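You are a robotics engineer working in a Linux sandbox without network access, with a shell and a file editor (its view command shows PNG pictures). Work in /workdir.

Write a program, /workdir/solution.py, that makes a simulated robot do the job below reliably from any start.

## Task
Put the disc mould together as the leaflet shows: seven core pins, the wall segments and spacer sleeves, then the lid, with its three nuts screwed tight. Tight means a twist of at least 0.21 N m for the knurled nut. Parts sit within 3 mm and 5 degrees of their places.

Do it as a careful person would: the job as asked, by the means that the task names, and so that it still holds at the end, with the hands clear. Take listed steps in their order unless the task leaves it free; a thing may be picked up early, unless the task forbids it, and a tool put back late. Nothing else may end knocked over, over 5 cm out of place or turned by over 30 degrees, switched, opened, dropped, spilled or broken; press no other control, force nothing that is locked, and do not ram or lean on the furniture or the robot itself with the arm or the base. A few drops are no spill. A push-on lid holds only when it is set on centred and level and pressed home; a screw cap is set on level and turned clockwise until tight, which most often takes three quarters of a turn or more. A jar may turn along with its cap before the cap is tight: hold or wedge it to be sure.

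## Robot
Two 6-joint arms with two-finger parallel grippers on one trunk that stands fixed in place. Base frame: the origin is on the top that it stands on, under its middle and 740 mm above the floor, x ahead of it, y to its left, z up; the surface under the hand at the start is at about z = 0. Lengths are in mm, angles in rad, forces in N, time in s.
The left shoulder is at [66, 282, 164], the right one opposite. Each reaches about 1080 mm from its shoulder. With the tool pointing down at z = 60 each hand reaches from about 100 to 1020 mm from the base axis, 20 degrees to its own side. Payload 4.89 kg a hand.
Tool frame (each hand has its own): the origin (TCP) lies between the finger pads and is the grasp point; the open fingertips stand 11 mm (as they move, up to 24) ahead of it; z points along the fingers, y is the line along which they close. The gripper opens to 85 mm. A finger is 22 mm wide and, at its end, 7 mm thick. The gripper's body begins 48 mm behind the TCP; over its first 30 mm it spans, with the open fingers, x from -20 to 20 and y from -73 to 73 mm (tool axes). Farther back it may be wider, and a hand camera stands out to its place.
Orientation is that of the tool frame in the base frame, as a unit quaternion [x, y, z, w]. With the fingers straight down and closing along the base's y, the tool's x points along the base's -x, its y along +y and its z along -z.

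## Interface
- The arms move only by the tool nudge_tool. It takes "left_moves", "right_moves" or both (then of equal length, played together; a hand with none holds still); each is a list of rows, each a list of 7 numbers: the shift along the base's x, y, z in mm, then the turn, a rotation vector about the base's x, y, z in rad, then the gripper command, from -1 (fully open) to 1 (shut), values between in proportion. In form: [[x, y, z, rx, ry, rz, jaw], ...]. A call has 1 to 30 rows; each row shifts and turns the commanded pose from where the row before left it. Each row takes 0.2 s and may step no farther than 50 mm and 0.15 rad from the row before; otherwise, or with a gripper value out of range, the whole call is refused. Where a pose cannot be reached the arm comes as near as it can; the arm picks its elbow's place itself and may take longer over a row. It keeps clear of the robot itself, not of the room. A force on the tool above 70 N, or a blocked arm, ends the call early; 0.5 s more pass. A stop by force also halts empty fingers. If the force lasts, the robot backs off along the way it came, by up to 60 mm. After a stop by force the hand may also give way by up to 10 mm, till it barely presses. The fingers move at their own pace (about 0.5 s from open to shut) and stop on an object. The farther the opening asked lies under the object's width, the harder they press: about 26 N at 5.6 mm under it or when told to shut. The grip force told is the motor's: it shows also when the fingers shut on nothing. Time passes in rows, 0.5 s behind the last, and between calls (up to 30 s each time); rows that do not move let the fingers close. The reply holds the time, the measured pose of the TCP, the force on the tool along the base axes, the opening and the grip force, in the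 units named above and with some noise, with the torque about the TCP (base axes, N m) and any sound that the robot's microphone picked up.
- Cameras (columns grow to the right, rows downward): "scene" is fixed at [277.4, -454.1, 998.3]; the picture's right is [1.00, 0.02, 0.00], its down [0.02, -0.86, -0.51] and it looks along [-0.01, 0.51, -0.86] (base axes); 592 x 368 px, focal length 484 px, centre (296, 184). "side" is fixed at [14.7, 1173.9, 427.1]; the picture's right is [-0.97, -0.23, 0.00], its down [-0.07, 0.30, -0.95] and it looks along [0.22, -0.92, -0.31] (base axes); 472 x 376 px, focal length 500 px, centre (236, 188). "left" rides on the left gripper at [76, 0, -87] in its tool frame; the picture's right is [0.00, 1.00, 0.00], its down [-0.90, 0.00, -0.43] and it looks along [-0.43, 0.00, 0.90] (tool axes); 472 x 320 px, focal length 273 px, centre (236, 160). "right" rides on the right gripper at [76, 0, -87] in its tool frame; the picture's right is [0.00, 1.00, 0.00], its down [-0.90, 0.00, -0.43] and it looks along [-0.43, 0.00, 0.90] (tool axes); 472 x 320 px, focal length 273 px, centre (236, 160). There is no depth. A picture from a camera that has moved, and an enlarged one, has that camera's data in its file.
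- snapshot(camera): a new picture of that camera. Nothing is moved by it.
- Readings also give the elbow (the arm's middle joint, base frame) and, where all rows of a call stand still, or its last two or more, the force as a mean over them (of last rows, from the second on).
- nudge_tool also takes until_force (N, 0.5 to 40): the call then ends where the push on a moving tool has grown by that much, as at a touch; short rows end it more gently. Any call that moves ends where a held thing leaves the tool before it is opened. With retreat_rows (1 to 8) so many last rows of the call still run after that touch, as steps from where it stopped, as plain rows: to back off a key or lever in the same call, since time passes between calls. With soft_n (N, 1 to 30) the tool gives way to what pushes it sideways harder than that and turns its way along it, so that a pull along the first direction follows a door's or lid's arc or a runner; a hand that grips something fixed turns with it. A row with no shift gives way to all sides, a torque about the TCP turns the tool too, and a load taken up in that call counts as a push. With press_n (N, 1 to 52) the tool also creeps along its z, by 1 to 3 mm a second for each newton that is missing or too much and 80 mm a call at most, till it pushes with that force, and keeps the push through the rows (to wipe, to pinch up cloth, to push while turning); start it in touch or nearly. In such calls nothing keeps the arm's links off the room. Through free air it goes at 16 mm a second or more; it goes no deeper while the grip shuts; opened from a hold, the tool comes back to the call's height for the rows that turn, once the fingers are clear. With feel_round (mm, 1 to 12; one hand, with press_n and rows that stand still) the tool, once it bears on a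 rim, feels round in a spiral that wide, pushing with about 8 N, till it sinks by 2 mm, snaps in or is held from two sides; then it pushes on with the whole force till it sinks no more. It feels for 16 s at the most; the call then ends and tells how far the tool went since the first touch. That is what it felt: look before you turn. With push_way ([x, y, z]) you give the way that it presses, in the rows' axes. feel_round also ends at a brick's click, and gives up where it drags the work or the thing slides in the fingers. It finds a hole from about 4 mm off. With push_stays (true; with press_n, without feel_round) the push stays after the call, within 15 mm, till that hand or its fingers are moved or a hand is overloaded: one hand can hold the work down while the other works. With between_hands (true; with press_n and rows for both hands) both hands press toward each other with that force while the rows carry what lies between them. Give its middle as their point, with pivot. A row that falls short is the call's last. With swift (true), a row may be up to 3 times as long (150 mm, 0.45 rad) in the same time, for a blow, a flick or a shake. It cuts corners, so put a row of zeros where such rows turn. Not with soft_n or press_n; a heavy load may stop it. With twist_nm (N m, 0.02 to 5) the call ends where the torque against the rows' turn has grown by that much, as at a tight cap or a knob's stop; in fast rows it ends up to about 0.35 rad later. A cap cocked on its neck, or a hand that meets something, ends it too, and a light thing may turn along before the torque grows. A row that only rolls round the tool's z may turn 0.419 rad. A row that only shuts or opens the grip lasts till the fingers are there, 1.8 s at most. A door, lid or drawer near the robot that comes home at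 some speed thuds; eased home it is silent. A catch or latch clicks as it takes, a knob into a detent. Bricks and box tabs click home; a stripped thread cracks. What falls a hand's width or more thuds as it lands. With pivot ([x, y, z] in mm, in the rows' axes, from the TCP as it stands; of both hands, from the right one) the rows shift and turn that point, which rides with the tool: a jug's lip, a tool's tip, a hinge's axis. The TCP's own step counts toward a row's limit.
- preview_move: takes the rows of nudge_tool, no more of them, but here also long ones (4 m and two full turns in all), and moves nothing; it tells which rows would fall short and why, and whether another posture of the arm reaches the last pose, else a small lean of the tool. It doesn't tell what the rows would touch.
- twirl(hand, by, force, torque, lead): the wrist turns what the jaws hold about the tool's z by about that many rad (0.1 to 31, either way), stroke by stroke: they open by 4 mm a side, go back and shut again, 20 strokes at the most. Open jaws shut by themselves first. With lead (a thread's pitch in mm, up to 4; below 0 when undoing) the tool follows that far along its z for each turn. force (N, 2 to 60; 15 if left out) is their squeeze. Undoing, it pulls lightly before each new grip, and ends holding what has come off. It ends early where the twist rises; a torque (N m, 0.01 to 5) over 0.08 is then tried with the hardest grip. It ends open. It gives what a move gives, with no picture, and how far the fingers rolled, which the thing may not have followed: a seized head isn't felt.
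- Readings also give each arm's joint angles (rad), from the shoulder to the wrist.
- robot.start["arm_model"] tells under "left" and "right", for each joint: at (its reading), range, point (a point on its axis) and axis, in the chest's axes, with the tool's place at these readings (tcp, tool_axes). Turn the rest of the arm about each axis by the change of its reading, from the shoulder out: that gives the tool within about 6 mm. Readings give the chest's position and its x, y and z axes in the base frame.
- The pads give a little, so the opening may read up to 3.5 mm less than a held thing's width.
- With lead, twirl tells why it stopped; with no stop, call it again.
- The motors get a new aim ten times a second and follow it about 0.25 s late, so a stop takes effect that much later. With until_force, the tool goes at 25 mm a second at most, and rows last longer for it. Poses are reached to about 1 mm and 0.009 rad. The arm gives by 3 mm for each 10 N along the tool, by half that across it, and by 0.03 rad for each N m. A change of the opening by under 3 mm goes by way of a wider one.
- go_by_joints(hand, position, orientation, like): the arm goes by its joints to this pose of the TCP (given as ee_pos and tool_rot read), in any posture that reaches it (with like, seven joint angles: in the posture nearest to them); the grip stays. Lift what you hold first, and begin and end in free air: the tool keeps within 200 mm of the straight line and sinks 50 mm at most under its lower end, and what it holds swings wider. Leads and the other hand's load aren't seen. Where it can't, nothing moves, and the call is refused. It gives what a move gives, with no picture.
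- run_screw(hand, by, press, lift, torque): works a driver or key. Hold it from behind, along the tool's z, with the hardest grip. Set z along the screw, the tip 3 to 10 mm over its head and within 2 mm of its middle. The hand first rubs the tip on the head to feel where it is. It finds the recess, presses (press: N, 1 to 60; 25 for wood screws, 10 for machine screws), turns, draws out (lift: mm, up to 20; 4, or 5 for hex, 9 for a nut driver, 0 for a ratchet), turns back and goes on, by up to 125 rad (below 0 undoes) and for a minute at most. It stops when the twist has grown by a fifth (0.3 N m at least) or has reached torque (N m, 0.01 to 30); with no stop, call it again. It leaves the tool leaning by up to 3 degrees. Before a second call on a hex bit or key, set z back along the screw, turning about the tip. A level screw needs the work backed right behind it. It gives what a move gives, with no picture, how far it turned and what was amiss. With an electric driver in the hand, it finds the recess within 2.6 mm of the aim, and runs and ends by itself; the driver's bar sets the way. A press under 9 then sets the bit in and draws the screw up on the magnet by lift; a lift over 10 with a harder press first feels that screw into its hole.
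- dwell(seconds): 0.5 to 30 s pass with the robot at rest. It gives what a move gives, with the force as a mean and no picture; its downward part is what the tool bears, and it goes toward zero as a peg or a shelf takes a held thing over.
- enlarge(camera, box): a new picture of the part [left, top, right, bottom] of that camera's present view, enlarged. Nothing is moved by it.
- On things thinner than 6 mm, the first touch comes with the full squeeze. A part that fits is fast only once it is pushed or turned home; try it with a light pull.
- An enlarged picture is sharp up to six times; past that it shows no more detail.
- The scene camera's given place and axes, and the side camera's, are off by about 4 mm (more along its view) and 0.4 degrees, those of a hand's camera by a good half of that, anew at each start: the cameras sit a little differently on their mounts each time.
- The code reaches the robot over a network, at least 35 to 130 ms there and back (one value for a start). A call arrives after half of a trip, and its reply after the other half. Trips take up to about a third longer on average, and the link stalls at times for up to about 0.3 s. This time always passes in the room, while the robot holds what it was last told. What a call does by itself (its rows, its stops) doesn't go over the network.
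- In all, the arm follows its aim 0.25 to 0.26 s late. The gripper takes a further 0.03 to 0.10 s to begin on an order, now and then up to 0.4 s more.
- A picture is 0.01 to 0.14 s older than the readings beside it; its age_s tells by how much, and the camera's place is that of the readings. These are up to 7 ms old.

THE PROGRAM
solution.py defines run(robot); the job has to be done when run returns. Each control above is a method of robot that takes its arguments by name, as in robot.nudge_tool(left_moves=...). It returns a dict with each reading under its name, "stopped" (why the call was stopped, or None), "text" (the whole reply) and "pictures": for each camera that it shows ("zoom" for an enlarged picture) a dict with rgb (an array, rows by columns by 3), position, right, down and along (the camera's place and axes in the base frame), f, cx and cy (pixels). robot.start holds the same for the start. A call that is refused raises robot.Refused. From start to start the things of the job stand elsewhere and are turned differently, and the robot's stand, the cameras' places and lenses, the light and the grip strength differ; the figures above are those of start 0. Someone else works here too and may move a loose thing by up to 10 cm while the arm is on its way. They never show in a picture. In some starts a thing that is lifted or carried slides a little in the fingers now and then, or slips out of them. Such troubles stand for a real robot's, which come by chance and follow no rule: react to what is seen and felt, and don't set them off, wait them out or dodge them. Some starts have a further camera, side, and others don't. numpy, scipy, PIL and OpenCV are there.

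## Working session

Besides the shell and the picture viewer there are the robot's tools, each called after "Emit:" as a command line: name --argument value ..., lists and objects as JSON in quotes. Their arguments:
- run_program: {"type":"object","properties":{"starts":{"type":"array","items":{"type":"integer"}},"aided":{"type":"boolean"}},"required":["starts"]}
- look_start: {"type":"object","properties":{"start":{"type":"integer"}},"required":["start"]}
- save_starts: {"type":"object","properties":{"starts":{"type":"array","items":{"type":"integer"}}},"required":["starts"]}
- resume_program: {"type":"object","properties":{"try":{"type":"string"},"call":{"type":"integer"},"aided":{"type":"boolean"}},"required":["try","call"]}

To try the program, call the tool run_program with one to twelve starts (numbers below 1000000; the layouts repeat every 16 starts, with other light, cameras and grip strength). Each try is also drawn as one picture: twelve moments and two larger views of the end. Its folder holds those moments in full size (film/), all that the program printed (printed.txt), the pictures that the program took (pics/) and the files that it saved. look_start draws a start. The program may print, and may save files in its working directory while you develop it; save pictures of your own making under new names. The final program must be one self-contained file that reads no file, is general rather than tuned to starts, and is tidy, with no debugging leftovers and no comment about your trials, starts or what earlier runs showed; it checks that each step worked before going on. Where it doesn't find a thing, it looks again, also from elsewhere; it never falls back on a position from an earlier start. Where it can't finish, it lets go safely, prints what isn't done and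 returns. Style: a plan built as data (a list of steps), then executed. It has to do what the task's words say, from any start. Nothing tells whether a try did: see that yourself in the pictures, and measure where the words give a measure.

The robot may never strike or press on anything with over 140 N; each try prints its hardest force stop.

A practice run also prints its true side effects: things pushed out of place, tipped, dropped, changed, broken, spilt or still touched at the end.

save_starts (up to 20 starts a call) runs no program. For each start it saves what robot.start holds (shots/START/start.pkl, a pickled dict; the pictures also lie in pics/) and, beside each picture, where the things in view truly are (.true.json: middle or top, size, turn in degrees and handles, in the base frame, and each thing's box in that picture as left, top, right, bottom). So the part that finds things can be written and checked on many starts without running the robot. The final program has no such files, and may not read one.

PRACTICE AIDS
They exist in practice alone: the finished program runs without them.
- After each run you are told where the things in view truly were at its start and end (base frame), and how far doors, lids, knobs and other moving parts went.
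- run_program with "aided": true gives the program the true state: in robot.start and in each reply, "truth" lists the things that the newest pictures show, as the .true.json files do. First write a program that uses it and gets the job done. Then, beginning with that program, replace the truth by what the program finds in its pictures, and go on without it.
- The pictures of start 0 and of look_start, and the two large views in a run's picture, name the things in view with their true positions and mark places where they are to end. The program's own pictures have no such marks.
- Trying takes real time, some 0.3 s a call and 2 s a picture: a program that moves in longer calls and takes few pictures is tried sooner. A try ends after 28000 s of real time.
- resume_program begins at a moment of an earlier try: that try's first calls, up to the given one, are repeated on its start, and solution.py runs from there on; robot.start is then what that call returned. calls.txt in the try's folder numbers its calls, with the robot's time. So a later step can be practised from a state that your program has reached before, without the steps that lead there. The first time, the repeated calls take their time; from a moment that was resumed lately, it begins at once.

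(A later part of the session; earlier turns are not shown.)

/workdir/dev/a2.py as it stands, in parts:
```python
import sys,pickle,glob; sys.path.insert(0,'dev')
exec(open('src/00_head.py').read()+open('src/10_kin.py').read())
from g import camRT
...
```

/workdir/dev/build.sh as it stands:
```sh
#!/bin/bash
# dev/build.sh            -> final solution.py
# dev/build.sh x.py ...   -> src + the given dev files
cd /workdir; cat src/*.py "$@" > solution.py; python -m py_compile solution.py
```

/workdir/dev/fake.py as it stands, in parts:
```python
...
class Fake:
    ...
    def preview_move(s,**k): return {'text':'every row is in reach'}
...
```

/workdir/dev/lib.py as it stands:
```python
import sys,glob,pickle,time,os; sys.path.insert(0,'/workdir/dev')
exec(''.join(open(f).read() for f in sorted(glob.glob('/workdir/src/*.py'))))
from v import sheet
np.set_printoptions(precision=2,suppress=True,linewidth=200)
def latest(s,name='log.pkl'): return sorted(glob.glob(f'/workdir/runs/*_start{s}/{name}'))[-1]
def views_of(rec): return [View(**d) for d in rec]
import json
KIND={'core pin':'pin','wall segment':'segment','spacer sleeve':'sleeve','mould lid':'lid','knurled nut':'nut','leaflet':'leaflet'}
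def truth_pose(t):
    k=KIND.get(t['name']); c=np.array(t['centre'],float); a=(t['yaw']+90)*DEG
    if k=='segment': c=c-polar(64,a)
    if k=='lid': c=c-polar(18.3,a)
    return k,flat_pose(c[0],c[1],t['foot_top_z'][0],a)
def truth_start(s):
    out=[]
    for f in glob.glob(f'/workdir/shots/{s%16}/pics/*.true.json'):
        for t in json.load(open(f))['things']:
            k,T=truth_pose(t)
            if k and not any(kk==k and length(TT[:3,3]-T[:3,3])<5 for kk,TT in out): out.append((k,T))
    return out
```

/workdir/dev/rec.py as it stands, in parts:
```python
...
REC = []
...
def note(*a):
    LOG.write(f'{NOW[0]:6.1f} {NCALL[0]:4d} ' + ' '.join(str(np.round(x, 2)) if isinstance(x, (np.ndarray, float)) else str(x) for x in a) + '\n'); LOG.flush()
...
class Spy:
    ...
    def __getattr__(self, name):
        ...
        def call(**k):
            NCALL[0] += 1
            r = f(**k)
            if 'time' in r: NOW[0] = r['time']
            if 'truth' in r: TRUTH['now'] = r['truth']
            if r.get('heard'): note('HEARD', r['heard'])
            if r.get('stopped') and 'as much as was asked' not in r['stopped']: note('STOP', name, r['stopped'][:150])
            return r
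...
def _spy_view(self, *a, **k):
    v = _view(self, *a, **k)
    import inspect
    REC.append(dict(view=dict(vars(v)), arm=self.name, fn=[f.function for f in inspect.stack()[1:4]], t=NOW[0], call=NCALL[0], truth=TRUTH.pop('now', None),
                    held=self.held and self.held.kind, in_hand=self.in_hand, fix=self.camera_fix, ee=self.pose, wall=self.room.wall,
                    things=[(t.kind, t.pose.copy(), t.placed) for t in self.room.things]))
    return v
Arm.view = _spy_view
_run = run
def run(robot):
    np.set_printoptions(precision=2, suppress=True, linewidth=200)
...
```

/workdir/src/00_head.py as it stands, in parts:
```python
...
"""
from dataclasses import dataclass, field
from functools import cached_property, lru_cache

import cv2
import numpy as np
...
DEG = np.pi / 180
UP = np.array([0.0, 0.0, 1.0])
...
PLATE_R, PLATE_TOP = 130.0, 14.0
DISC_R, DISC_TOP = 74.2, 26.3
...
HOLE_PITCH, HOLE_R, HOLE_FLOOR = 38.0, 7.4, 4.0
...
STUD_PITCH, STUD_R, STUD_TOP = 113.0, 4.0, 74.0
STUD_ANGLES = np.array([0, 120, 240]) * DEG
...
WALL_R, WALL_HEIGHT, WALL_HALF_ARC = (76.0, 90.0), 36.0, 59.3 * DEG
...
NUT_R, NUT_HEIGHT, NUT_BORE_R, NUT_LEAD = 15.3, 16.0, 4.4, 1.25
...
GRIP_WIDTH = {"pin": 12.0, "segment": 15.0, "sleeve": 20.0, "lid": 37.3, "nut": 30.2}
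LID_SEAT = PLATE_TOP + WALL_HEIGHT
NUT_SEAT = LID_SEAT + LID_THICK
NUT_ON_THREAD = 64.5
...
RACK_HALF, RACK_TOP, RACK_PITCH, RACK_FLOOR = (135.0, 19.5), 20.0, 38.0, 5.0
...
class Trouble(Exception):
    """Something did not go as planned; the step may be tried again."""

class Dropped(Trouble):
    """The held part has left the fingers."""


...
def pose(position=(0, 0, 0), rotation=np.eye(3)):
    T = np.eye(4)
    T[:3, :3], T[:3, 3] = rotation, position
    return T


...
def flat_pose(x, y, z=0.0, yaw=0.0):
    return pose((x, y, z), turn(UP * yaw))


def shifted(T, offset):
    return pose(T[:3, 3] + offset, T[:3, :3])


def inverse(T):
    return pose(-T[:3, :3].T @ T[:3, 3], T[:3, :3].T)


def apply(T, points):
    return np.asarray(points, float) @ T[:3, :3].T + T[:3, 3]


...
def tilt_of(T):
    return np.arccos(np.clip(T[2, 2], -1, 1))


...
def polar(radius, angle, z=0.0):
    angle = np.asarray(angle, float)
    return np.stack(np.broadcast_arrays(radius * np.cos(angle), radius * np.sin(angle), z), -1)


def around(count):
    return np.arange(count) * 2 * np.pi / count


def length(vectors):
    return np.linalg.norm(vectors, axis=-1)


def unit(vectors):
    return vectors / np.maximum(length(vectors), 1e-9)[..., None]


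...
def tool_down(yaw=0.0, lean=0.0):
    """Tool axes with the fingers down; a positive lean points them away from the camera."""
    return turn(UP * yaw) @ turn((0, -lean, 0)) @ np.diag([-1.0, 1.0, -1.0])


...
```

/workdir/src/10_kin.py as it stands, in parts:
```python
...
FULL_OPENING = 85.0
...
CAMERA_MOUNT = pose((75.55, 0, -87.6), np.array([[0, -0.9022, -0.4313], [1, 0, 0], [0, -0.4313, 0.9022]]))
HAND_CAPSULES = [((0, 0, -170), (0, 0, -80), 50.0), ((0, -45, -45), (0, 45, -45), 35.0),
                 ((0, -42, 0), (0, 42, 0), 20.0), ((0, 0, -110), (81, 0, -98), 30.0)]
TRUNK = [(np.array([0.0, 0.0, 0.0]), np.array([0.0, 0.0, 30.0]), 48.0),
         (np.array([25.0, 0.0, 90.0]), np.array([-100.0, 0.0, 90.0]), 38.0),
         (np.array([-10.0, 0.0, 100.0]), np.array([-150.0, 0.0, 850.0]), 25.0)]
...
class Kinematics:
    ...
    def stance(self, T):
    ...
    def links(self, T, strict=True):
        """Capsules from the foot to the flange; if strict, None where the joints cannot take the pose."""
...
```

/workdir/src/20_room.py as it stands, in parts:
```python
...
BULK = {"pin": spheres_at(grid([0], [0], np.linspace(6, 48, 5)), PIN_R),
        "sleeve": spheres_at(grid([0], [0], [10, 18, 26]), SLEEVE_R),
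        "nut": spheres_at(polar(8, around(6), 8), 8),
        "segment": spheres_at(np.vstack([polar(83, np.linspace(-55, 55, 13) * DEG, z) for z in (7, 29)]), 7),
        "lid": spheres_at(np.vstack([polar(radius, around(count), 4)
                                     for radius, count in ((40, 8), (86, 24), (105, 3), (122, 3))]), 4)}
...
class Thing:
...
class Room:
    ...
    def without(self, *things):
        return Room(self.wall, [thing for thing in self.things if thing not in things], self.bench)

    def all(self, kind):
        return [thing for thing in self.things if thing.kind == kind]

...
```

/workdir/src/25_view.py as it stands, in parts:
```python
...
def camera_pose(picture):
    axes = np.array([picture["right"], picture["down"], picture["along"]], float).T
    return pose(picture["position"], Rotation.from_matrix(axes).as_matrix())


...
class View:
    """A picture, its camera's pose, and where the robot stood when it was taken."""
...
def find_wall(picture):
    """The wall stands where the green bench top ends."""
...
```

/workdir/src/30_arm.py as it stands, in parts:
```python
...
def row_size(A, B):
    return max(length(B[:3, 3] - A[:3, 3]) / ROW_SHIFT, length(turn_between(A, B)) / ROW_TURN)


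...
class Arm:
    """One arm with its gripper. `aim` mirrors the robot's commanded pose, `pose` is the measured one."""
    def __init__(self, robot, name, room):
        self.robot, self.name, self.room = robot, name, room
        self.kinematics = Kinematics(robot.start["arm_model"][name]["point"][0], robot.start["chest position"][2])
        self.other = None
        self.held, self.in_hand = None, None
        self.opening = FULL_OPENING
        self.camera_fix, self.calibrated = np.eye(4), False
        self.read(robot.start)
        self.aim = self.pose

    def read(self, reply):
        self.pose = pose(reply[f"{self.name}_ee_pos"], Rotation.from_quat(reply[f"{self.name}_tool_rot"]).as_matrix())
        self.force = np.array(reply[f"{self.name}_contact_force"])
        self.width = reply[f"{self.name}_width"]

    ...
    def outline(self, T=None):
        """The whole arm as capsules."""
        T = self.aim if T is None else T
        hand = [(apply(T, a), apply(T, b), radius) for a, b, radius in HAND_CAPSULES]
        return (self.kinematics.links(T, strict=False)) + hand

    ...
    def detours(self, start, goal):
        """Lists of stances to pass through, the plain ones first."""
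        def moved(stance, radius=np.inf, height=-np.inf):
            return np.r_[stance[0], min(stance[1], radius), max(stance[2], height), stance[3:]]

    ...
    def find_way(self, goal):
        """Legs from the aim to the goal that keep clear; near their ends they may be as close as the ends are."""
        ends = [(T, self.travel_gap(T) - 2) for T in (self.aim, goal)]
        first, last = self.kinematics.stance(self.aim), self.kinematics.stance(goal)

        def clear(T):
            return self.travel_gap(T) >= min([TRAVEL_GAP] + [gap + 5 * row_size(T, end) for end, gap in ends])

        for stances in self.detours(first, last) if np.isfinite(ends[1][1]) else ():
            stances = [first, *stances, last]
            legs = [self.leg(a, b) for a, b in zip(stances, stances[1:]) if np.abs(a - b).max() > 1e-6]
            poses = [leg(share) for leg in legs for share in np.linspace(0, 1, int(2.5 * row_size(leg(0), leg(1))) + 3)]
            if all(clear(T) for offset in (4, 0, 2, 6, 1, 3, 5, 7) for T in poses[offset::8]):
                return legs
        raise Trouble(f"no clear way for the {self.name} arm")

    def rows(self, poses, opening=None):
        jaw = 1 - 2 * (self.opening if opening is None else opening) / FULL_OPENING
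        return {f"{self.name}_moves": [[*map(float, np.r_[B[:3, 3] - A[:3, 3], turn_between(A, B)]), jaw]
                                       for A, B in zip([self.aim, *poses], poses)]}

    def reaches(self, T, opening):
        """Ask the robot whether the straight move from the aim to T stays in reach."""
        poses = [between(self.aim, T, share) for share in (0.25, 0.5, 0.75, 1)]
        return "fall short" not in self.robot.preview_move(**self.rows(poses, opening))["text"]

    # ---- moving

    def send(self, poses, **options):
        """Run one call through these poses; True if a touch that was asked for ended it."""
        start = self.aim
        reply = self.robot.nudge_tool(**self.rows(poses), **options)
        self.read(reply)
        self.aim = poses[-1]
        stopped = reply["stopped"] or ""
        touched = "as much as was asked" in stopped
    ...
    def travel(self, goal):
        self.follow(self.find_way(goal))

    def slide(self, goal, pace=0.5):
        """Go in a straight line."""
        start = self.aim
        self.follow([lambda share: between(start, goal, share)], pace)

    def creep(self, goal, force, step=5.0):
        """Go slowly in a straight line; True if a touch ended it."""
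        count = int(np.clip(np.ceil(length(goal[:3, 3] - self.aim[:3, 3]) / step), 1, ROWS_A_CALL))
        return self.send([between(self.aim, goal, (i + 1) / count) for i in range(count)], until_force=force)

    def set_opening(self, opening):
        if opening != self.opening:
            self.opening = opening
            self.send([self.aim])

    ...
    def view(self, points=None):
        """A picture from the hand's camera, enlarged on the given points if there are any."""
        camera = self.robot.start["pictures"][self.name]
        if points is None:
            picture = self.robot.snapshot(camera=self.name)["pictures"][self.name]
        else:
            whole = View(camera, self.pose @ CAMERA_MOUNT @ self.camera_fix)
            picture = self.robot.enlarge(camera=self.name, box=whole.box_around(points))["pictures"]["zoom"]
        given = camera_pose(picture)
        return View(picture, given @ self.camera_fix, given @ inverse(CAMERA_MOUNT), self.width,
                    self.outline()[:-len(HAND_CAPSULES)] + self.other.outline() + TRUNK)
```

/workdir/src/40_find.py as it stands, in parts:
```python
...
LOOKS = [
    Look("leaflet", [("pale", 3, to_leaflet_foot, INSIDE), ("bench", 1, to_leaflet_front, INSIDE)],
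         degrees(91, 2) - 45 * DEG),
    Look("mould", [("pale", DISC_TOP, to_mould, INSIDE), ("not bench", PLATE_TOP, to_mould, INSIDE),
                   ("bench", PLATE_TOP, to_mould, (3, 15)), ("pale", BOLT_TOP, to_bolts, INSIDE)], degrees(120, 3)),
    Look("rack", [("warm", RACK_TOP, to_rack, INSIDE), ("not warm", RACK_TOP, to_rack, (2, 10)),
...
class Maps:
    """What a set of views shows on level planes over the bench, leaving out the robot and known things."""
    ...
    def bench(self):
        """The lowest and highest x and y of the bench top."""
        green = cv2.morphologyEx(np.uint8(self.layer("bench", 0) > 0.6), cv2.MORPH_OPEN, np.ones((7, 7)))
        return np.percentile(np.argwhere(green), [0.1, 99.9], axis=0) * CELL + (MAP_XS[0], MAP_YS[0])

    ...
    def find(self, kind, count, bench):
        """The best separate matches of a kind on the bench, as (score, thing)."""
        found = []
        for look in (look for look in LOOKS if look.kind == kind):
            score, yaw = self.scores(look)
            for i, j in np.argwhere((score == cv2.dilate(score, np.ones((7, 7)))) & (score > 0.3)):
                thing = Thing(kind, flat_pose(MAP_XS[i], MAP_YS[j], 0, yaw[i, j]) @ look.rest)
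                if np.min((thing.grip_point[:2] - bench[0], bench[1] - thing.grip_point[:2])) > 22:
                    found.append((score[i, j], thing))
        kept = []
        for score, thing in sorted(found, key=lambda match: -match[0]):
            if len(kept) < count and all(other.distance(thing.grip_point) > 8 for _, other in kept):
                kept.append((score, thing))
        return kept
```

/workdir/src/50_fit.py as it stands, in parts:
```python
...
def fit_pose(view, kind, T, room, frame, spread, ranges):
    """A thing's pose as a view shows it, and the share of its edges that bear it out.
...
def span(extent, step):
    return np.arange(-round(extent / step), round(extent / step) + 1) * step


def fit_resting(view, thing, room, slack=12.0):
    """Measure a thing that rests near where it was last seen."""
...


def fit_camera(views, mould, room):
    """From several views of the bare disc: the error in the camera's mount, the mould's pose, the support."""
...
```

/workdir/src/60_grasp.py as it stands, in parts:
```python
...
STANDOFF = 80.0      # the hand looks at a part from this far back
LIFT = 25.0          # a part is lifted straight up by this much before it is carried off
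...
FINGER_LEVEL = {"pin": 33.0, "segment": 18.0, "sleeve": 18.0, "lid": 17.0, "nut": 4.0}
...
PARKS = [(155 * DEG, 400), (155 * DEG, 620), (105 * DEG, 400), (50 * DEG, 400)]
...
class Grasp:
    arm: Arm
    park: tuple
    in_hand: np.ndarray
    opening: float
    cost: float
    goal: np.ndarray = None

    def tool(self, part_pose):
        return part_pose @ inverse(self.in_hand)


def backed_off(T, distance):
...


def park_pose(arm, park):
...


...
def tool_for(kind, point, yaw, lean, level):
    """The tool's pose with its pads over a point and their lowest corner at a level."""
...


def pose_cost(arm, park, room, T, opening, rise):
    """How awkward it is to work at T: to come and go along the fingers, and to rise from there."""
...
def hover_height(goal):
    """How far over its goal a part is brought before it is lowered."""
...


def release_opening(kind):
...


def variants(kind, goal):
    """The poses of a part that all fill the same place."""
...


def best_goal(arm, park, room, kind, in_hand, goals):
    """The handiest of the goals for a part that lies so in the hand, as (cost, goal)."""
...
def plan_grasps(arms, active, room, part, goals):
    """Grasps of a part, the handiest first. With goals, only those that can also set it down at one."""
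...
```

```bash
cd /workdir && python - <<'E'
s=open('src/30_arm.py').read()
s=s.replace('''            if all(clear(T) for offset in (4, 0, 2, 6, 1, 3, 5, 7) for T in poses[offset::8]):
                return legs
        raise Trouble(f"no clear way for the {self.name} arm")
''','''            if all(clear(T) for offset in (4, 0, 2, 6, 1, 3, 5, 7) for T in poses[offset::8]):
                if not poses or self.reaches(poses[::-(len(poses) // 25 + 1)][::-1]):
                    return legs
                refusals += 1
                if refusals > 3:
                    break
        raise NoWay(f"no clear way for the {self.name} arm")
''').replace('''        for stances in self.detours(first, last) if''','''        refusals = 0
        for stances in self.detours(first, last) if''')
s=s.replace('''    def rows(self, poses, opening=None):
        jaw = 1 - 2 * (self.opening if opening is None else opening) / FULL_OPENING
''','''    def rows(self, poses):
        jaw = 1 - 2 * self.opening / FULL_OPENING
''')
a=s.index('    def reaches('); b=s.index('    # ---- moving\n')
s=s[:a]+'''    def reaches(self, poses):
        """Ask the robot whether it can go through these poses."""
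        return "fall short" not in self.robot.preview_move(**self.rows(poses))["text"]

'''+s[b:]
s=s.replace('''    def creep(''','''    def corrected(self, T):
        """The aim that should bring the tool to a nearby pose T, given how far it is off its aim now."""
        return self.aim @ inverse(self.pose) @ self.reading_error @ T

    def creep(''')
s=s.replace('''        self.camera_fix, self.calibrated = np.eye(4), False
''','''        self.camera_fix = np.eye(4)
        self.reading_error = np.eye(4)
''')
s=s.replace('''        given = camera_pose(picture)
        return View(picture, given @ self.camera_fix, given @ inverse(CAMERA_MOUNT), self.width,
                    self.outline()[:-len(HAND_CAPSULES)] + self.other.outline() + TRUNK)''','''        tool = camera_pose(picture) @ inverse(CAMERA_MOUNT)
        self.reading_error = self.pose @ inverse(tool)
        return View(picture, camera_pose(picture) @ self.camera_fix, tool, self.width,
                    self.outline()[:-len(HAND_CAPSULES)] + self.other.outline() + TRUNK)

    def viewpoint(self, target, distance, roll, lean=0.0, off_axis=25 * DEG):
        """A pose from which the camera sees a point, `off_axis` from the fingers' direction."""
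        bearing = self.kinematics.stance(pose(target, tool_down()))[0]
        axes = tool_down(bearing - roll, lean)
        ahead = CAMERA_MOUNT[:3, 3] + distance * np.array([-np.sin(off_axis), 0, np.cos(off_axis)])
        return pose(target - axes @ ahead, axes)''')
s=s.replace("return (self.kinematics.links(T, strict=False)) + hand","return self.kinematics.links(T, strict=False) + hand")
open('src/30_arm.py','w').write(s)
s=open('src/00_head.py').read()
s=s.replace('''class Dropped(Trouble):''','''class NoWay(Trouble):
    """The arm cannot get there; nothing has moved."""


class Dropped(Trouble):''')
open('src/00_head.py','w').write(s)
s=open('src/60_grasp.py').read()
s=s.replace("    goal: np.ndarray = None\n","")
open('src/60_grasp.py','w').write(s)
s=open('src/40_find.py').read()
s=s.replace("        for look in (look for look in LOOKS if look.kind == kind):","        for look in (look for look in LOOKS if look.kind == kind):")
open('src/40_find.py','w').write(s)
E
cat > src/70_job.py <<'E'


# ---------------------------------------------------------------- the job

STOCK = {"leaflet": 1, "mould": 1, "rack": 1, "lid": 1, "segment": 3, "nut": 3, "sleeve": 3, "pin": 7}
LEAST_SCORE = {"leaflet": 0.78, "mould": 0.84, "rack": 0.72, "lid": 0.65, "segment": 0.74, "nut": 0.66,
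               "sleeve": 0.68, "pin": 0.7}
LEAST_SUPPORT = 0.4
SEATS = {"pin": [pose(hole + UP * HOLE_FLOOR) for hole in HOLES],
         "segment": [flat_pose(0, 0, PLATE_TOP, angle) for angle in STUD_ANGLES],
         "sleeve": [pose(stud + UP * PLATE_TOP) for stud in STUDS],
         "lid": [pose(UP * LID_SEAT)],
         "nut": [pose(stud + UP * NUT_ON_THREAD) for stud in STUDS]}
# How far over its seat a part first meets the mould.
ENTRY = {"pin": DISC_TOP - HOLE_FLOOR, "segment": WALL_HEIGHT, "sleeve": STUD_TOP - PLATE_TOP,
         "lid": STUD_TOP - LID_SEAT, "nut": STUD_TOP - NUT_ON_THREAD}
SEATING_FORCE = {"pin": 8, "segment": 10, "sleeve": 8, "lid": 10, "nut": 5}
SIDE_GIVE = 0.15     # mm that the arm gives sideways for each newton
TIGHT = 0.33         # N m, with room to spare over the 0.21 that are asked for
# Survey stations for the left arm, mirrored for the right: x, y, z, yaw, lean.
STATIONS = [(330, 90, 480, 90, -10), (330, 300, 480, 90, -10), (330, 510, 480, 90, -10),
            (380, 560, 420, 170, 0), (380, 150, 420, 170, 0)]
MORE_STATIONS = [(520, 300, 440, 20, 0), (520, 620, 440, 20, 0), (200, 720, 400, 230, 0), (200, 120, 400, 130, 0)]
# Views of the disc for calibration: distance, roll, lean, how far aside the disc is.
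DISC_VIEWS = [(270, -130, 0, 50), (185, -65, 0, 0), (190, 0, -20, 0), (185, 65, 0, 0), (270, 130, 0, -50)]


class Missing(Trouble):
    """A part is not where it was last seen."""


class Job:
    def __init__(self, robot):
        self.robot = robot
        self.room = Room(find_wall(robot.start["pictures"]["scene"]) - 15, [Thing("unseen", np.eye(4))])
        self.arms = left, right = [Arm(robot, name, self.room) for name in ("left", "right")]
        left.other, right.other = right, left
        self.active = right
        self.mould_poses = {}
        self.seated = {}
        self.survey_views = []

    def use(self, arm, park=PARKS[0]):
        """Make room for one arm by parking the other."""
        if row_size(arm.other.aim, park_pose(arm.other, park)) > 0.2:
            arm.other.travel(park_pose(arm.other, park))
        self.active = arm

    def seat(self, arm, kind, slot):
        """A part's place, by the mould's pose as this arm's own camera measured it."""
        return self.mould_poses[arm] @ SEATS[kind][slot]

    # ---- finding

    def tour(self, arm, poses):
        """A picture from each of these poses that the arm can get to."""
        self.use(arm)
        views = []
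        for T in poses:
            with suppress(NoWay):
                arm.travel(T)
                views.append((arm, arm.view()))
        return views

    def survey(self, stations):
        views = []
        for arm in (self.active, self.active.other):
            side = -arm.kinematics.side
            arm.opening = FULL_OPENING
            views += self.tour(arm, [pose((x, side * y, z), tool_down(side * yaw * DEG, lean * DEG))
                                     for x, y, z, yaw, lean in stations])
        return views

    def missing(self):
        return [kind for kind, count in STOCK.items() if len(self.room.all(kind)) < count]

    def identify(self, views):
        """Add to the room those missing things that the views show."""
        views = [replace(view, camera=view.tool @ CAMERA_MOUNT @ arm.camera_fix) for arm, view in views]
        if self.room.bench is None:
            self.room.bench = Maps(views).bench()
        for kind in STOCK:
            if kind in self.missing():
                known = self.room.without(*self.room.all("unseen")).things
                for score, thing in Maps(views, known).find(kind, STOCK[kind] - len(self.room.all(kind)), self.room.bench):
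                    if score > LEAST_SCORE[kind]:
                        self.room.things.append(thing)
                        if kind == "rack":
                            self.room.things += [Thing("pin", thing.pose @ pose((RACK_PITCH * i, 0, RACK_FLOOR)))
                                                 for i in range(-3, 4)]

    def find_everything(self):
        """Look over the whole bench."""
        for arm in self.arms:
            if arm.aim[2, 3] < 375:
                arm.slide(shifted(arm.aim, UP * (380 - arm.aim[2, 3])), 1)
        for stations in (STATIONS, MORE_STATIONS):
            self.survey_views += self.survey(stations)
            self.room.things[:] = self.room.all("unseen")
            self.identify(self.survey_views)
            if not self.missing():
                break
        if {"leaflet", "mould", "rack"} & set(self.missing()):
            raise Trouble(f"did not find: {', '.join(self.missing())}")
        self.room.things[:] = self.room.without(*self.room.all("unseen")).things

    def calibrate(self):
        """Measure the mould closely with each hand's camera, and with it that camera's mount."""
        mould = self.room.all("mould")[0]
        middle = apply(mould.pose, UP * DISC_TOP)
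        for arm in (self.active, self.active.other):
            self.use(arm)
            arm.camera_fix, views = np.eye(4), []
            for distance, roll, lean, aside in DISC_VIEWS:
                T = arm.viewpoint(middle, distance, roll * DEG, lean * DEG)
                with suppress(NoWay):
                    arm.travel(shifted(T, aside * T[:3, 1]))
                    views.append(arm.view(middle + polar(DISC_R + 14, around(8))))
            if len(views) < 3:
                raise Trouble(f"the {arm.name} arm cannot look at the mould")
            arm.camera_fix, self.mould_poses[arm], support = fit_camera(views, mould, self.room)
            if support < 0.5:
                raise Trouble(f"the {arm.name} camera does not show the mould's disc clearly")
            mould.pose = self.mould_poses[arm]
        self.room.things[:] = [mould] + self.room.all("leaflet")
        self.identify(self.survey_views)

    def search(self, near):
        """Look for missing parts: first around a point, then over the whole bench."""
        views = []
        for arm in (self.active, self.active.other):
            if len(views) < 2:
                arm.opening = FULL_OPENING
                views += self.tour(arm, [arm.viewpoint(np.r_[near[:2], 0], 420, roll * DEG, lean * DEG, 15 * DEG)
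                                         for roll, lean in ((-100, 0), (0, -15), (100, 0))])
        self.identify(views)
        for stations in (STATIONS, MORE_STATIONS):
            if self.missing():
                views += self.survey(stations)
                self.identify(views)

    def lose(self, part, near):
        self.room.things[:] = self.room.without(part).things
        self.search(near)

    def close_view(self, arm, kind, T, margin):
        corners = apply(T, BULK[kind][:, :3])[:, None] + (BULK[kind][0, 3] + margin) * BALL
        return arm.view(corners.reshape(-1, 3))

    def measure(self, arm, part):
        """Look closely at a loose part and correct its pose."""
        found, support = fit_resting(self.close_view(arm, part.kind, part.pose, 12), part, self.room)
        if support < LEAST_SUPPORT:
            raise Missing(f"a {part.kind} is not where it was seen")
        part.pose = found

    def measure_in_hand(self, arm):
        """Look at how the held part lies between the fingers."""
        kind = arm.held.kind
        view = self.close_view(arm, kind, arm.pose @ arm.in_hand, 10)
        spin = {"segment": 0.6, "lid": 1.5}.get(kind, 0) * DEG
        found, support = fit_pose(view, kind, view.tool @ arm.in_hand, self.room, view.tool @ pose(UP * 12),
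                                  (1.5, 0.4, 3, 0.3 * DEG, 1.5 * DEG, spin),
                                  (span(4, 1), 0, span(8, 1) + 5, 0, span(6 * DEG, 2 * DEG), span(2 * spin, DEG)))
        if support > LEAST_SUPPORT:
            arm.in_hand = inverse(view.tool) @ found

    # ---- handling

    def pick(self, part, goals):
        """Take a part up in a way that lets it be set down at one of the goals."""
        for grasp in islice(plan_grasps(self.arms, self.active, self.room, part, goals), 12):
            arm = grasp.arm
            with suppress(NoWay):
                self.use(arm, grasp.park)
                arm.opening = grasp.opening
                arm.travel(backed_off(grasp.tool(part.pose), STANDOFF))
                self.measure(arm, part)
                T = grasp.tool(part.pose)
                if (pose_cost(arm, grasp.park, self.room, T, grasp.opening, LIFT) < np.inf
                        and arm.reaches([backed_off(T, 40), T, shifted(T, UP * LIFT)])):
                    self.close_on(arm, T, part.kind)
                    arm.held, arm.in_hand = part, grasp.in_hand
                    self.room.things.remove(part)
                    arm.slide(shifted(arm.aim, UP * LIFT), 0.4)
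                    return grasp
        raise NoWay(f"found no way to take a {part.kind}")

    def close_on(self, arm, T, kind):
        """Go in along the fingers and shut them; back out if they meet something or find nothing."""
        start, opening = arm.aim, arm.opening
        arm.slide(backed_off(T, 48), 0.3)
        if not arm.creep(arm.corrected(T), 6):
            arm.set_opening(0)
            if abs(arm.width - GRIP_WIDTH[kind]) < 2.5:
                return
            arm.set_opening(opening)
        arm.slide(start)
        raise Trouble(f"the fingers did not close on the {kind}")

    def lower(self, arm, goal):
        """Lower the held part onto its seat, giving way sideways where it catches. True once it is there."""
        kind = arm.held.kind
        T = goal @ inverse(arm.in_hand)
        if not arm.creep(arm.corrected(shifted(T, UP * (ENTRY[kind] + 5))), 5):
            target = arm.corrected(shifted(T, -3 * UP))
        else:
            return False
        free = arm.force
        for _ in range(6):
            arm.creep(target, SEATING_FORCE[kind], 3)
            if arm.pose[2, 3] - T[2, 3] < 1.5:
                return True
            push = (arm.force - free) * (1, 1, 0)
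            aside = unit(push) * min(0.3 + 1.5 * SIDE_GIVE * length(push), 1.5)
            target = shifted(target, aside)
            arm.send([shifted(arm.aim, aside + 2 * UP)])
        return False

    def let_go(self, arm):
        """Open the fingers where the held part is, and back off."""
        part, arm.held = arm.held, None
        part.pose = arm.pose @ arm.in_hand
        self.room.things.append(part)
        arm.set_opening(release_opening(part.kind))
        arm.slide(backed_off(arm.aim, STANDOFF))

    def height_over(self, arm, part, seat):
        """Look at a part that was set on its seat: how far over it is it? None if it is not there."""
        loose = part.kind in ("segment", "lid")
        found, support = fit_pose(self.close_view(arm, part.kind, shifted(seat, 6 * UP), 12), part.kind, seat,
                                  self.room.without(part), seat, (0.5, 0.5, 12, *[0.5 * DEG * loose] * 3),
                                  (span(1, 1), span(1, 1), span(14, 1) + 10, 0, 0, 0))
        if support < LEAST_SUPPORT:
            return None
        part.pose = found
        return found[2, 3] - seat[2, 3]

    def fit_part(self, kind, slot):
        """Put one part in its place."""
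        if not self.room.loose(kind):
            self.search(self.room.all("mould")[0].pose[:3, 3])
        if not self.room.loose(kind):
            raise Trouble(f"did not find a loose {kind}")
        seat = self.seat(self.active, kind, slot)
        part = min(self.room.loose(kind), key=lambda thing: length(thing.grip_point - seat[:3, 3]))
        try:
            grasp = self.pick(part, variants(kind, seat))
            arm = grasp.arm
            _, goal = best_goal(arm, grasp.park, self.room, kind, arm.in_hand, variants(kind, self.seat(arm, kind, slot)))
            for _ in range(3):
                arm.travel(shifted(goal @ inverse(arm.in_hand), UP * hover_height(goal)))
                self.measure_in_hand(arm)
                if self.lower(arm, goal):
                    break
                arm.slide(shifted(arm.aim, UP * (ENTRY[kind] + 5)), 0.3)
            else:
                raise Trouble(f"the {kind} does not go in")
            self.let_go(arm)
            height = self.height_over(arm, part, goal)
            if height is None:
                raise Missing(f"the {kind} is not on its seat")
        except Dropped:
            arm = self.active
            arm.held = None
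            self.lose(part, arm.pose[:3, 3])
            raise
        except Missing:
            self.lose(part, part.grip_point)
            raise
        if abs(height) > 2.5:
            raise Trouble(f"the {kind} stands {height:.0f} mm off its seat")
        part.placed, self.seated[kind, slot] = True, part

    def tighten(self, slot):
        """Run a nut down its stud and tighten it."""
        nut, arm = self.seated["nut", slot], self.active
        seat = self.mould_poses[arm] @ pose(STUDS[slot] + UP * NUT_SEAT)
        bearing = arm.kinematics.stance(pose(seat[:3, 3], tool_down()))[0]
        T = tool_for("nut", seat[:3, 3], bearing, 0, nut.pose[2, 3] + FINGER_LEVEL["nut"] + 1)
        arm.opening = release_opening("nut")
        arm.travel(backed_off(T, STANDOFF))
        arm.view()
        self.close_on(arm, T, "nut")
        for _ in range(5):
            reply = self.robot.twirl(hand=arm.name, by=31, torque=TIGHT, lead=NUT_LEAD)
            arm.read(reply)
            arm.aim, arm.opening = arm.pose, round(arm.width)
            if reply["stopped"]:
                break
        arm.slide(backed_off(arm.aim, STANDOFF))
        height = self.height_over(arm, nut, seat)
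        if height is None or abs(height) > 2 or "torque asked for" not in (reply["stopped"] or ""):
            raise Trouble("the nut is not tight on the lid")

    def withdraw(self):
        """Take the hands clear of the work."""
        self.active.travel(park_pose(self.active, PARKS[0]))


@dataclass
class Step:
    aim: str
    action: callable
    arguments: tuple = ()
    tries: int = 4


PLAN = [Step("find the parts", Job.find_everything, tries=2),
        Step("measure the mould", Job.calibrate, tries=2),
        *(Step(f"fit {kind} {slot + 1}", Job.fit_part, (kind, slot))
          for kind in ("pin", "segment", "sleeve", "lid") for slot in range(STOCK[kind])),
        *(step for slot in range(STOCK["nut"]) for step in (Step(f"put nut {slot + 1} on", Job.fit_part, ("nut", slot)),
                                                            Step(f"tighten nut {slot + 1}", Job.tighten, (slot,))))]


def carry_out(job, step):
    for _ in range(step.tries):
        try:
            step.action(job, *step.arguments)
            return True
        except Trouble as trouble:
            print(f"{step.aim}: {trouble}")
            if job.active.held:
                return False
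    return False


def run(robot):
    job = Job(robot)
    for index, step in enumerate(PLAN):
        if not carry_out(job, step):
            print("Not done:", ", ".join(step.aim for step in PLAN[index:]))
            break
    else:
        print("The mould is together and its nuts are tight.")
    if not job.active.held:
        job.withdraw()
E
python - <<'E'
s=open('/workdir/src/00_head.py').read()
s=s.replace("from dataclasses import dataclass, field\n","from contextlib import suppress\nfrom dataclasses import dataclass, field, replace\n").replace("lru_cache\n","lru_cache\nfrom itertools import islice\n",1)
open('/workdir/src/00_head.py','w').write(s)
s=open('/workdir/dev/rec.py').read()
s=s.replace("_run = run\n",'''_print = print
def print(*a): note('PRINT', *a); _print(*a)
def wrap_fn(owner, name, show):
    f = getattr(owner, name) if owner else globals()[name]
    def g(*a, **k):
        r = f(*a, **k); show(r, *a, **k); return r
    setattr(owner, name, g) if owner else globals().__setitem__(name, g)
def six(T): return np.r_[T[:3, 3], Rotation.from_matrix(T[:3, :3]).as_rotvec() / DEG]
def show_fit(r, view, kind, T, room, frame, spread, ranges):
    import inspect
    REC[-1].setdefault('fits', []).append(dict(kind=kind, T=T, found=r[0], support=r[1], frame=frame, spread=spread))
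    if kind != 'mould': note('fit', f'#{len(REC)-1}', inspect.stack()[2].function, kind, r[0][:3, 3], 'change', six(inverse(frame) @ r[0] @ inverse(T) @ frame), 'support', r[1])
wrap_fn(None, 'fit_pose', show_fit)
wrap_fn(None, 'fit_camera', lambda r, *a: note('camera', six(r[0]), 'mould', six(r[1]), r[2]))
wrap_fn(Arm, 'creep', lambda r, a, goal, *k: note('creep', a.name, 'touch' if r else 'free', 'at', a.pose[:3, 3], 'pose-aim', a.pose[:3, 3] - a.aim[:3, 3], 'F', a.force))
wrap_fn(Arm, 'set_opening', lambda r, a, w: note('grip', w, a.width))
wrap_fn(Job, 'identify', lambda r, j, v: note('identify', len(v), 'missing', j.missing(), [(t.kind[:2], *np.round(t.grip_point).astype(int).tolist()) for t in j.room.things if not t.placed and (t.kind != 'pin' or tilt_of(t.pose) > .1)]))
wrap_fn(Job, 'pick', lambda r, j, p, g: note('picked', p.kind, r.arm.name, 'lean', float(np.arcsin(-r.arm.aim[2, 0]) / DEG), 'cost', float(r.cost)))
_lower = Job.lower
def _spy_lower(j, arm, goal):
    r = _lower(j, arm, goal); note('lower', r, 'off', six(inverse(goal) @ inverse(arm.reading_error) @ arm.pose @ arm.in_hand)); return r
Job.lower = _spy_lower
_carry = carry_out
def carry_out(job, step):
    note('==', step.aim); r = _carry(job, step); pickle.dump(REC, open('log.pkl', 'wb')); return r
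_run = run
''')
s=s.replace("if r.get('heard')","if name == 'twirl': note('twirl', r['fingers rolled'], r.get('strokes'), np.array(r[k['hand'] + '_ee_pos']), r[k['hand'] + '_wrist_torque'])\n            if r.get('heard')")
s=s.replace("view=dict(vars(v))","view={k: getattr(v, k) for k in ('picture', 'camera', 'tool', 'opening', 'robot')}")
open('/workdir/dev/rec.py','w').write(s)
E
echo 'PLAN[:] = PLAN[:5]' > dev/t_short.py; dev/build.sh dev/t_short.py dev/rec.py
```

```text
(no output)
```

Emit:
run_program --starts '[10]' --aided true

```text
start 10: the program ran to its end; ended at 250 s after 127 calls; force stops 0; side effects: none; picture: runs/011_start10/film.png
truly, at the start (base frame, mm): core pin middle [255.0, -186.0, 32.0], turned 90.0 degrees; core pin middle [255.0, -224.0, 32.0], turned 90.0 degrees; core pin middle [255.0, -262.0, 32.0], turned 90.0 degrees; core pin middle [255.0, -300.0, 32.0], turned 90.0 degrees; core pin middle [255.0, -338.0, 32.0], turned 90.0 degrees; core pin middle [255.0, -376.0, 32.0], turned 90.0 degrees; core pin middle [255.0, -414.0, 32.0], turned 90.0 degrees; wall segment middle [361.0, -470.0, 18.0], turned -26.0 degrees; spacer sleeve middle [185.0, -339.0, 18.0], turned -116.0 degrees; wall segment middle [464.0, -211.0, 18.0], turned -72.0 degrees; spacer sleeve middle [195.0, -413.0, 18.0], turned 16.0 degrees; wall segment middle [550.0, -478.0, 18.0], turned 153.0 degrees; spacer sleeve middle [371.0, -261.0, 18.0], turned 93.0 degrees; mould lid middle [382.0, 332.0, 19.0], turned 16.0 degrees; knurled nut middle [113.0, 113.0, 8.0], turned -51.0 degrees; knurled nut middle [65.0, 200.0, 8.0], turned -56.0 degrees
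truly, at the end (base frame, mm): core pin middle [380.0, 0.0, 31.0], turned 89.0 degrees; core pin middle [413.0, 19.0, 31.0], turned 90.0 degrees; core pin middle [380.0, 38.0, 31.0], turned 105.0 degrees; core pin middle [255.0, -300.0, 32.0], turned 90.0 degrees; core pin middle [255.0, -338.0, 32.0], turned 90.0 degrees; core pin middle [255.0, -376.0, 32.0], turned 90.0 degrees; core pin middle [255.0, -414.0, 32.0], turned 90.0 degrees; wall segment middle [361.0, -470.0, 18.0], turned -26.0 degrees; spacer sleeve middle [185.0, -339.0, 18.0], turned -116.0 degrees; wall segment middle [464.0, -211.0, 18.0], turned -72.0 degrees; spacer sleeve middle [195.0, -413.0, 18.0], turned 16.0 degrees; wall segment middle [550.0, -478.0, 18.0], turned 153.0 degrees; spacer sleeve middle [371.0, -261.0, 18.0], turned 93.0 degrees; mould lid middle [382.0, 332.0, 19.0], turned 16.0 degrees; knurled nut middle [113.0, 113.0, 8.0], turned -51.0 degrees; knurled nut middle [65.0, 200.0, 8.0], turned -56.0 degrees
The mould is together and its nuts are tight.
```

```bash
cd /workdir; cut -c1-230 runs/011_start10/log.txt
```

```text
   0.0    0 == find the parts
  81.7   41 identify 10 missing [] [('un', 0, 0, 5), ('le', 567, -48, 5), ('mo', 375, -3, 5), ('ra', 252, -297, 5), ('li', 387, 312, 5), ('se', 475, -202, 18), ('se', 361, -449, 18), ('se', 532, -494, 18), ('nu', 111, 111, 5), ('n
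  81.7   41 == measure the mould
 112.4   57 camera [-0.06  0.75  5.23 -0.03  0.17 -0.13] mould [379.08  -0.65   0.     0.     0.     0.13] 0.79
 155.4   76 camera [ 3.89  1.52 -3.4   0.27  0.29  0.48] mould [380.28  -0.36   0.     0.     0.    -0.36] 0.69
 155.4   76 identify 10 missing [] [('mo', 380, 0, 5), ('le', 567, -48, 5), ('ra', 255, -300, 5), ('li', 384, 312, 5), ('se', 481, -205, 18), ('se', 367, -452, 18), ('se', 538, -494, 18), ('nu', 114, 111, 5), ('nu', 66, 198, 5), (
 155.4   76 == fit pin 1
 173.3   79 fit #20 fit_resting pin [ 254.84 -186.34    5.  ] change [-0.16 -0.34  0.    0.    0.    0.  ] support 0.93
 177.4   82 creep right free at [ 254.  -186.8   61.7] pose-aim [-1.25 -0.91  0.22] F [-0.3 -1.   0.5]
 178.4   83 grip 0 11.9
 179.6   84 picked pin right lean 0.18 cost 0.05
 184.1   87 fit #21 measure_in_hand pin [380.52  -0.27  89.51] change [-0.85 -0.2  -1.06 -0.27  0.35 -0.  ] support 0.89
 187.2   88 creep right free at [379.1   0.   86.8] pose-aim [-0.52  0.5   0.02] F [0.1 0.2 0. ]
 189.9   89 creep right touch at [378.8  -0.5  60.8] pose-aim [-1.03  0.56 -0.02] F [ 0.2  1.4 -0.5]
 189.9   89 lower True off [-0.46  0.52  0.52 -0.09  0.43 -0.05]
 190.9   90 grip 21 20.6
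 192.6   92 fit #22 height_over pin [379.95  -0.21   2.59] change [ 0.15  0.33 -1.41  0.    0.   -0.  ] support 0.92
 192.6   92 == fit pin 2
 197.3   95 fit #23 fit_resting pin [ 254.61 -224.36    5.  ] change [-0.39 -0.36  0.    0.    0.    0.  ] support 0.94
 201.4   98 creep right free at [ 254.4 -223.1   63. ] pose-aim [-0.73  0.51  0.41] F [ 0.2 -0.3  0.1]
 202.4   99 grip 0 11.7
 203.6  100 picked pin right lean 0.1 cost 0.06
 206.9  103 fit #24 measure_in_hand pin [413.47  18.28  87.56] change [-0.03 -0.18  0.44  0.21  0.42  0.  ] support 0.9
 210.0  104 creep right free at [412.7  18.5  88. ] pose-aim [-0.29  0.35 -0.74] F [-0.6  0.3 -0.1]
 212.9  105 creep right touch at [412.7  18.8  62. ] pose-aim [-0.36  0.51  0.  ] F [-0.6 -0.2  2.3]
 212.9  105 lower True off [0.17 0.1  0.56 0.01 0.05 0.09]
 213.9  106 grip 21 20.5
 215.6  108 fit #25 height_over pin [413.24  18.81   5.18] change [ 0.37  0.06  1.18  0.    0.   -0.  ] support 0.87
 215.6  108 == fit pin 3
 220.6  111 fit #26 fit_resting pin [ 254.81 -262.12    5.  ] change [-0.19 -0.12  0.    0.    0.    0.  ] support 0.94
 224.8  114 creep right free at [ 255.3 -262.8   62.5] pose-aim [-0.23 -0.31  0.74] F [ 0.4  0.  -0.1]
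 225.8  115 grip 0 11.6
 227.0  116 picked pin right lean 0.23 cost 0.11
 230.4  119 fit #27 measure_in_hand pin [380.5   38.03  88.54] change [-0.31 -0.23 -0.02 -0.48  0.46 -0.  ] support 0.89
 233.6  120 creep right free at [379.9  37.5  86.9] pose-aim [ 0.01  0.4  -0.86] F [-0.6  0.3 -1.2]
 236.4  121 creep right touch at [379.9  38.1  61.7] pose-aim [-0.44  0.59  0.  ] F [-0.3  0.   0.5]
 236.4  121 lower True off [ 0.35  0.22  0.44 -0.1  -0.1   0.19]
 237.3  122 grip 21 20.4
 239.1  124 fit #28 height_over pin [380.03  37.91   4.32] change [0.38 0.4  0.32 0.   0.   0.  ] support 0.93
 239.1  124 PRINT The mould is together and its nuts are tight.
```

```bash
cd /workdir
dev/build.sh dev/rec.py
```

```text
(no output)
```

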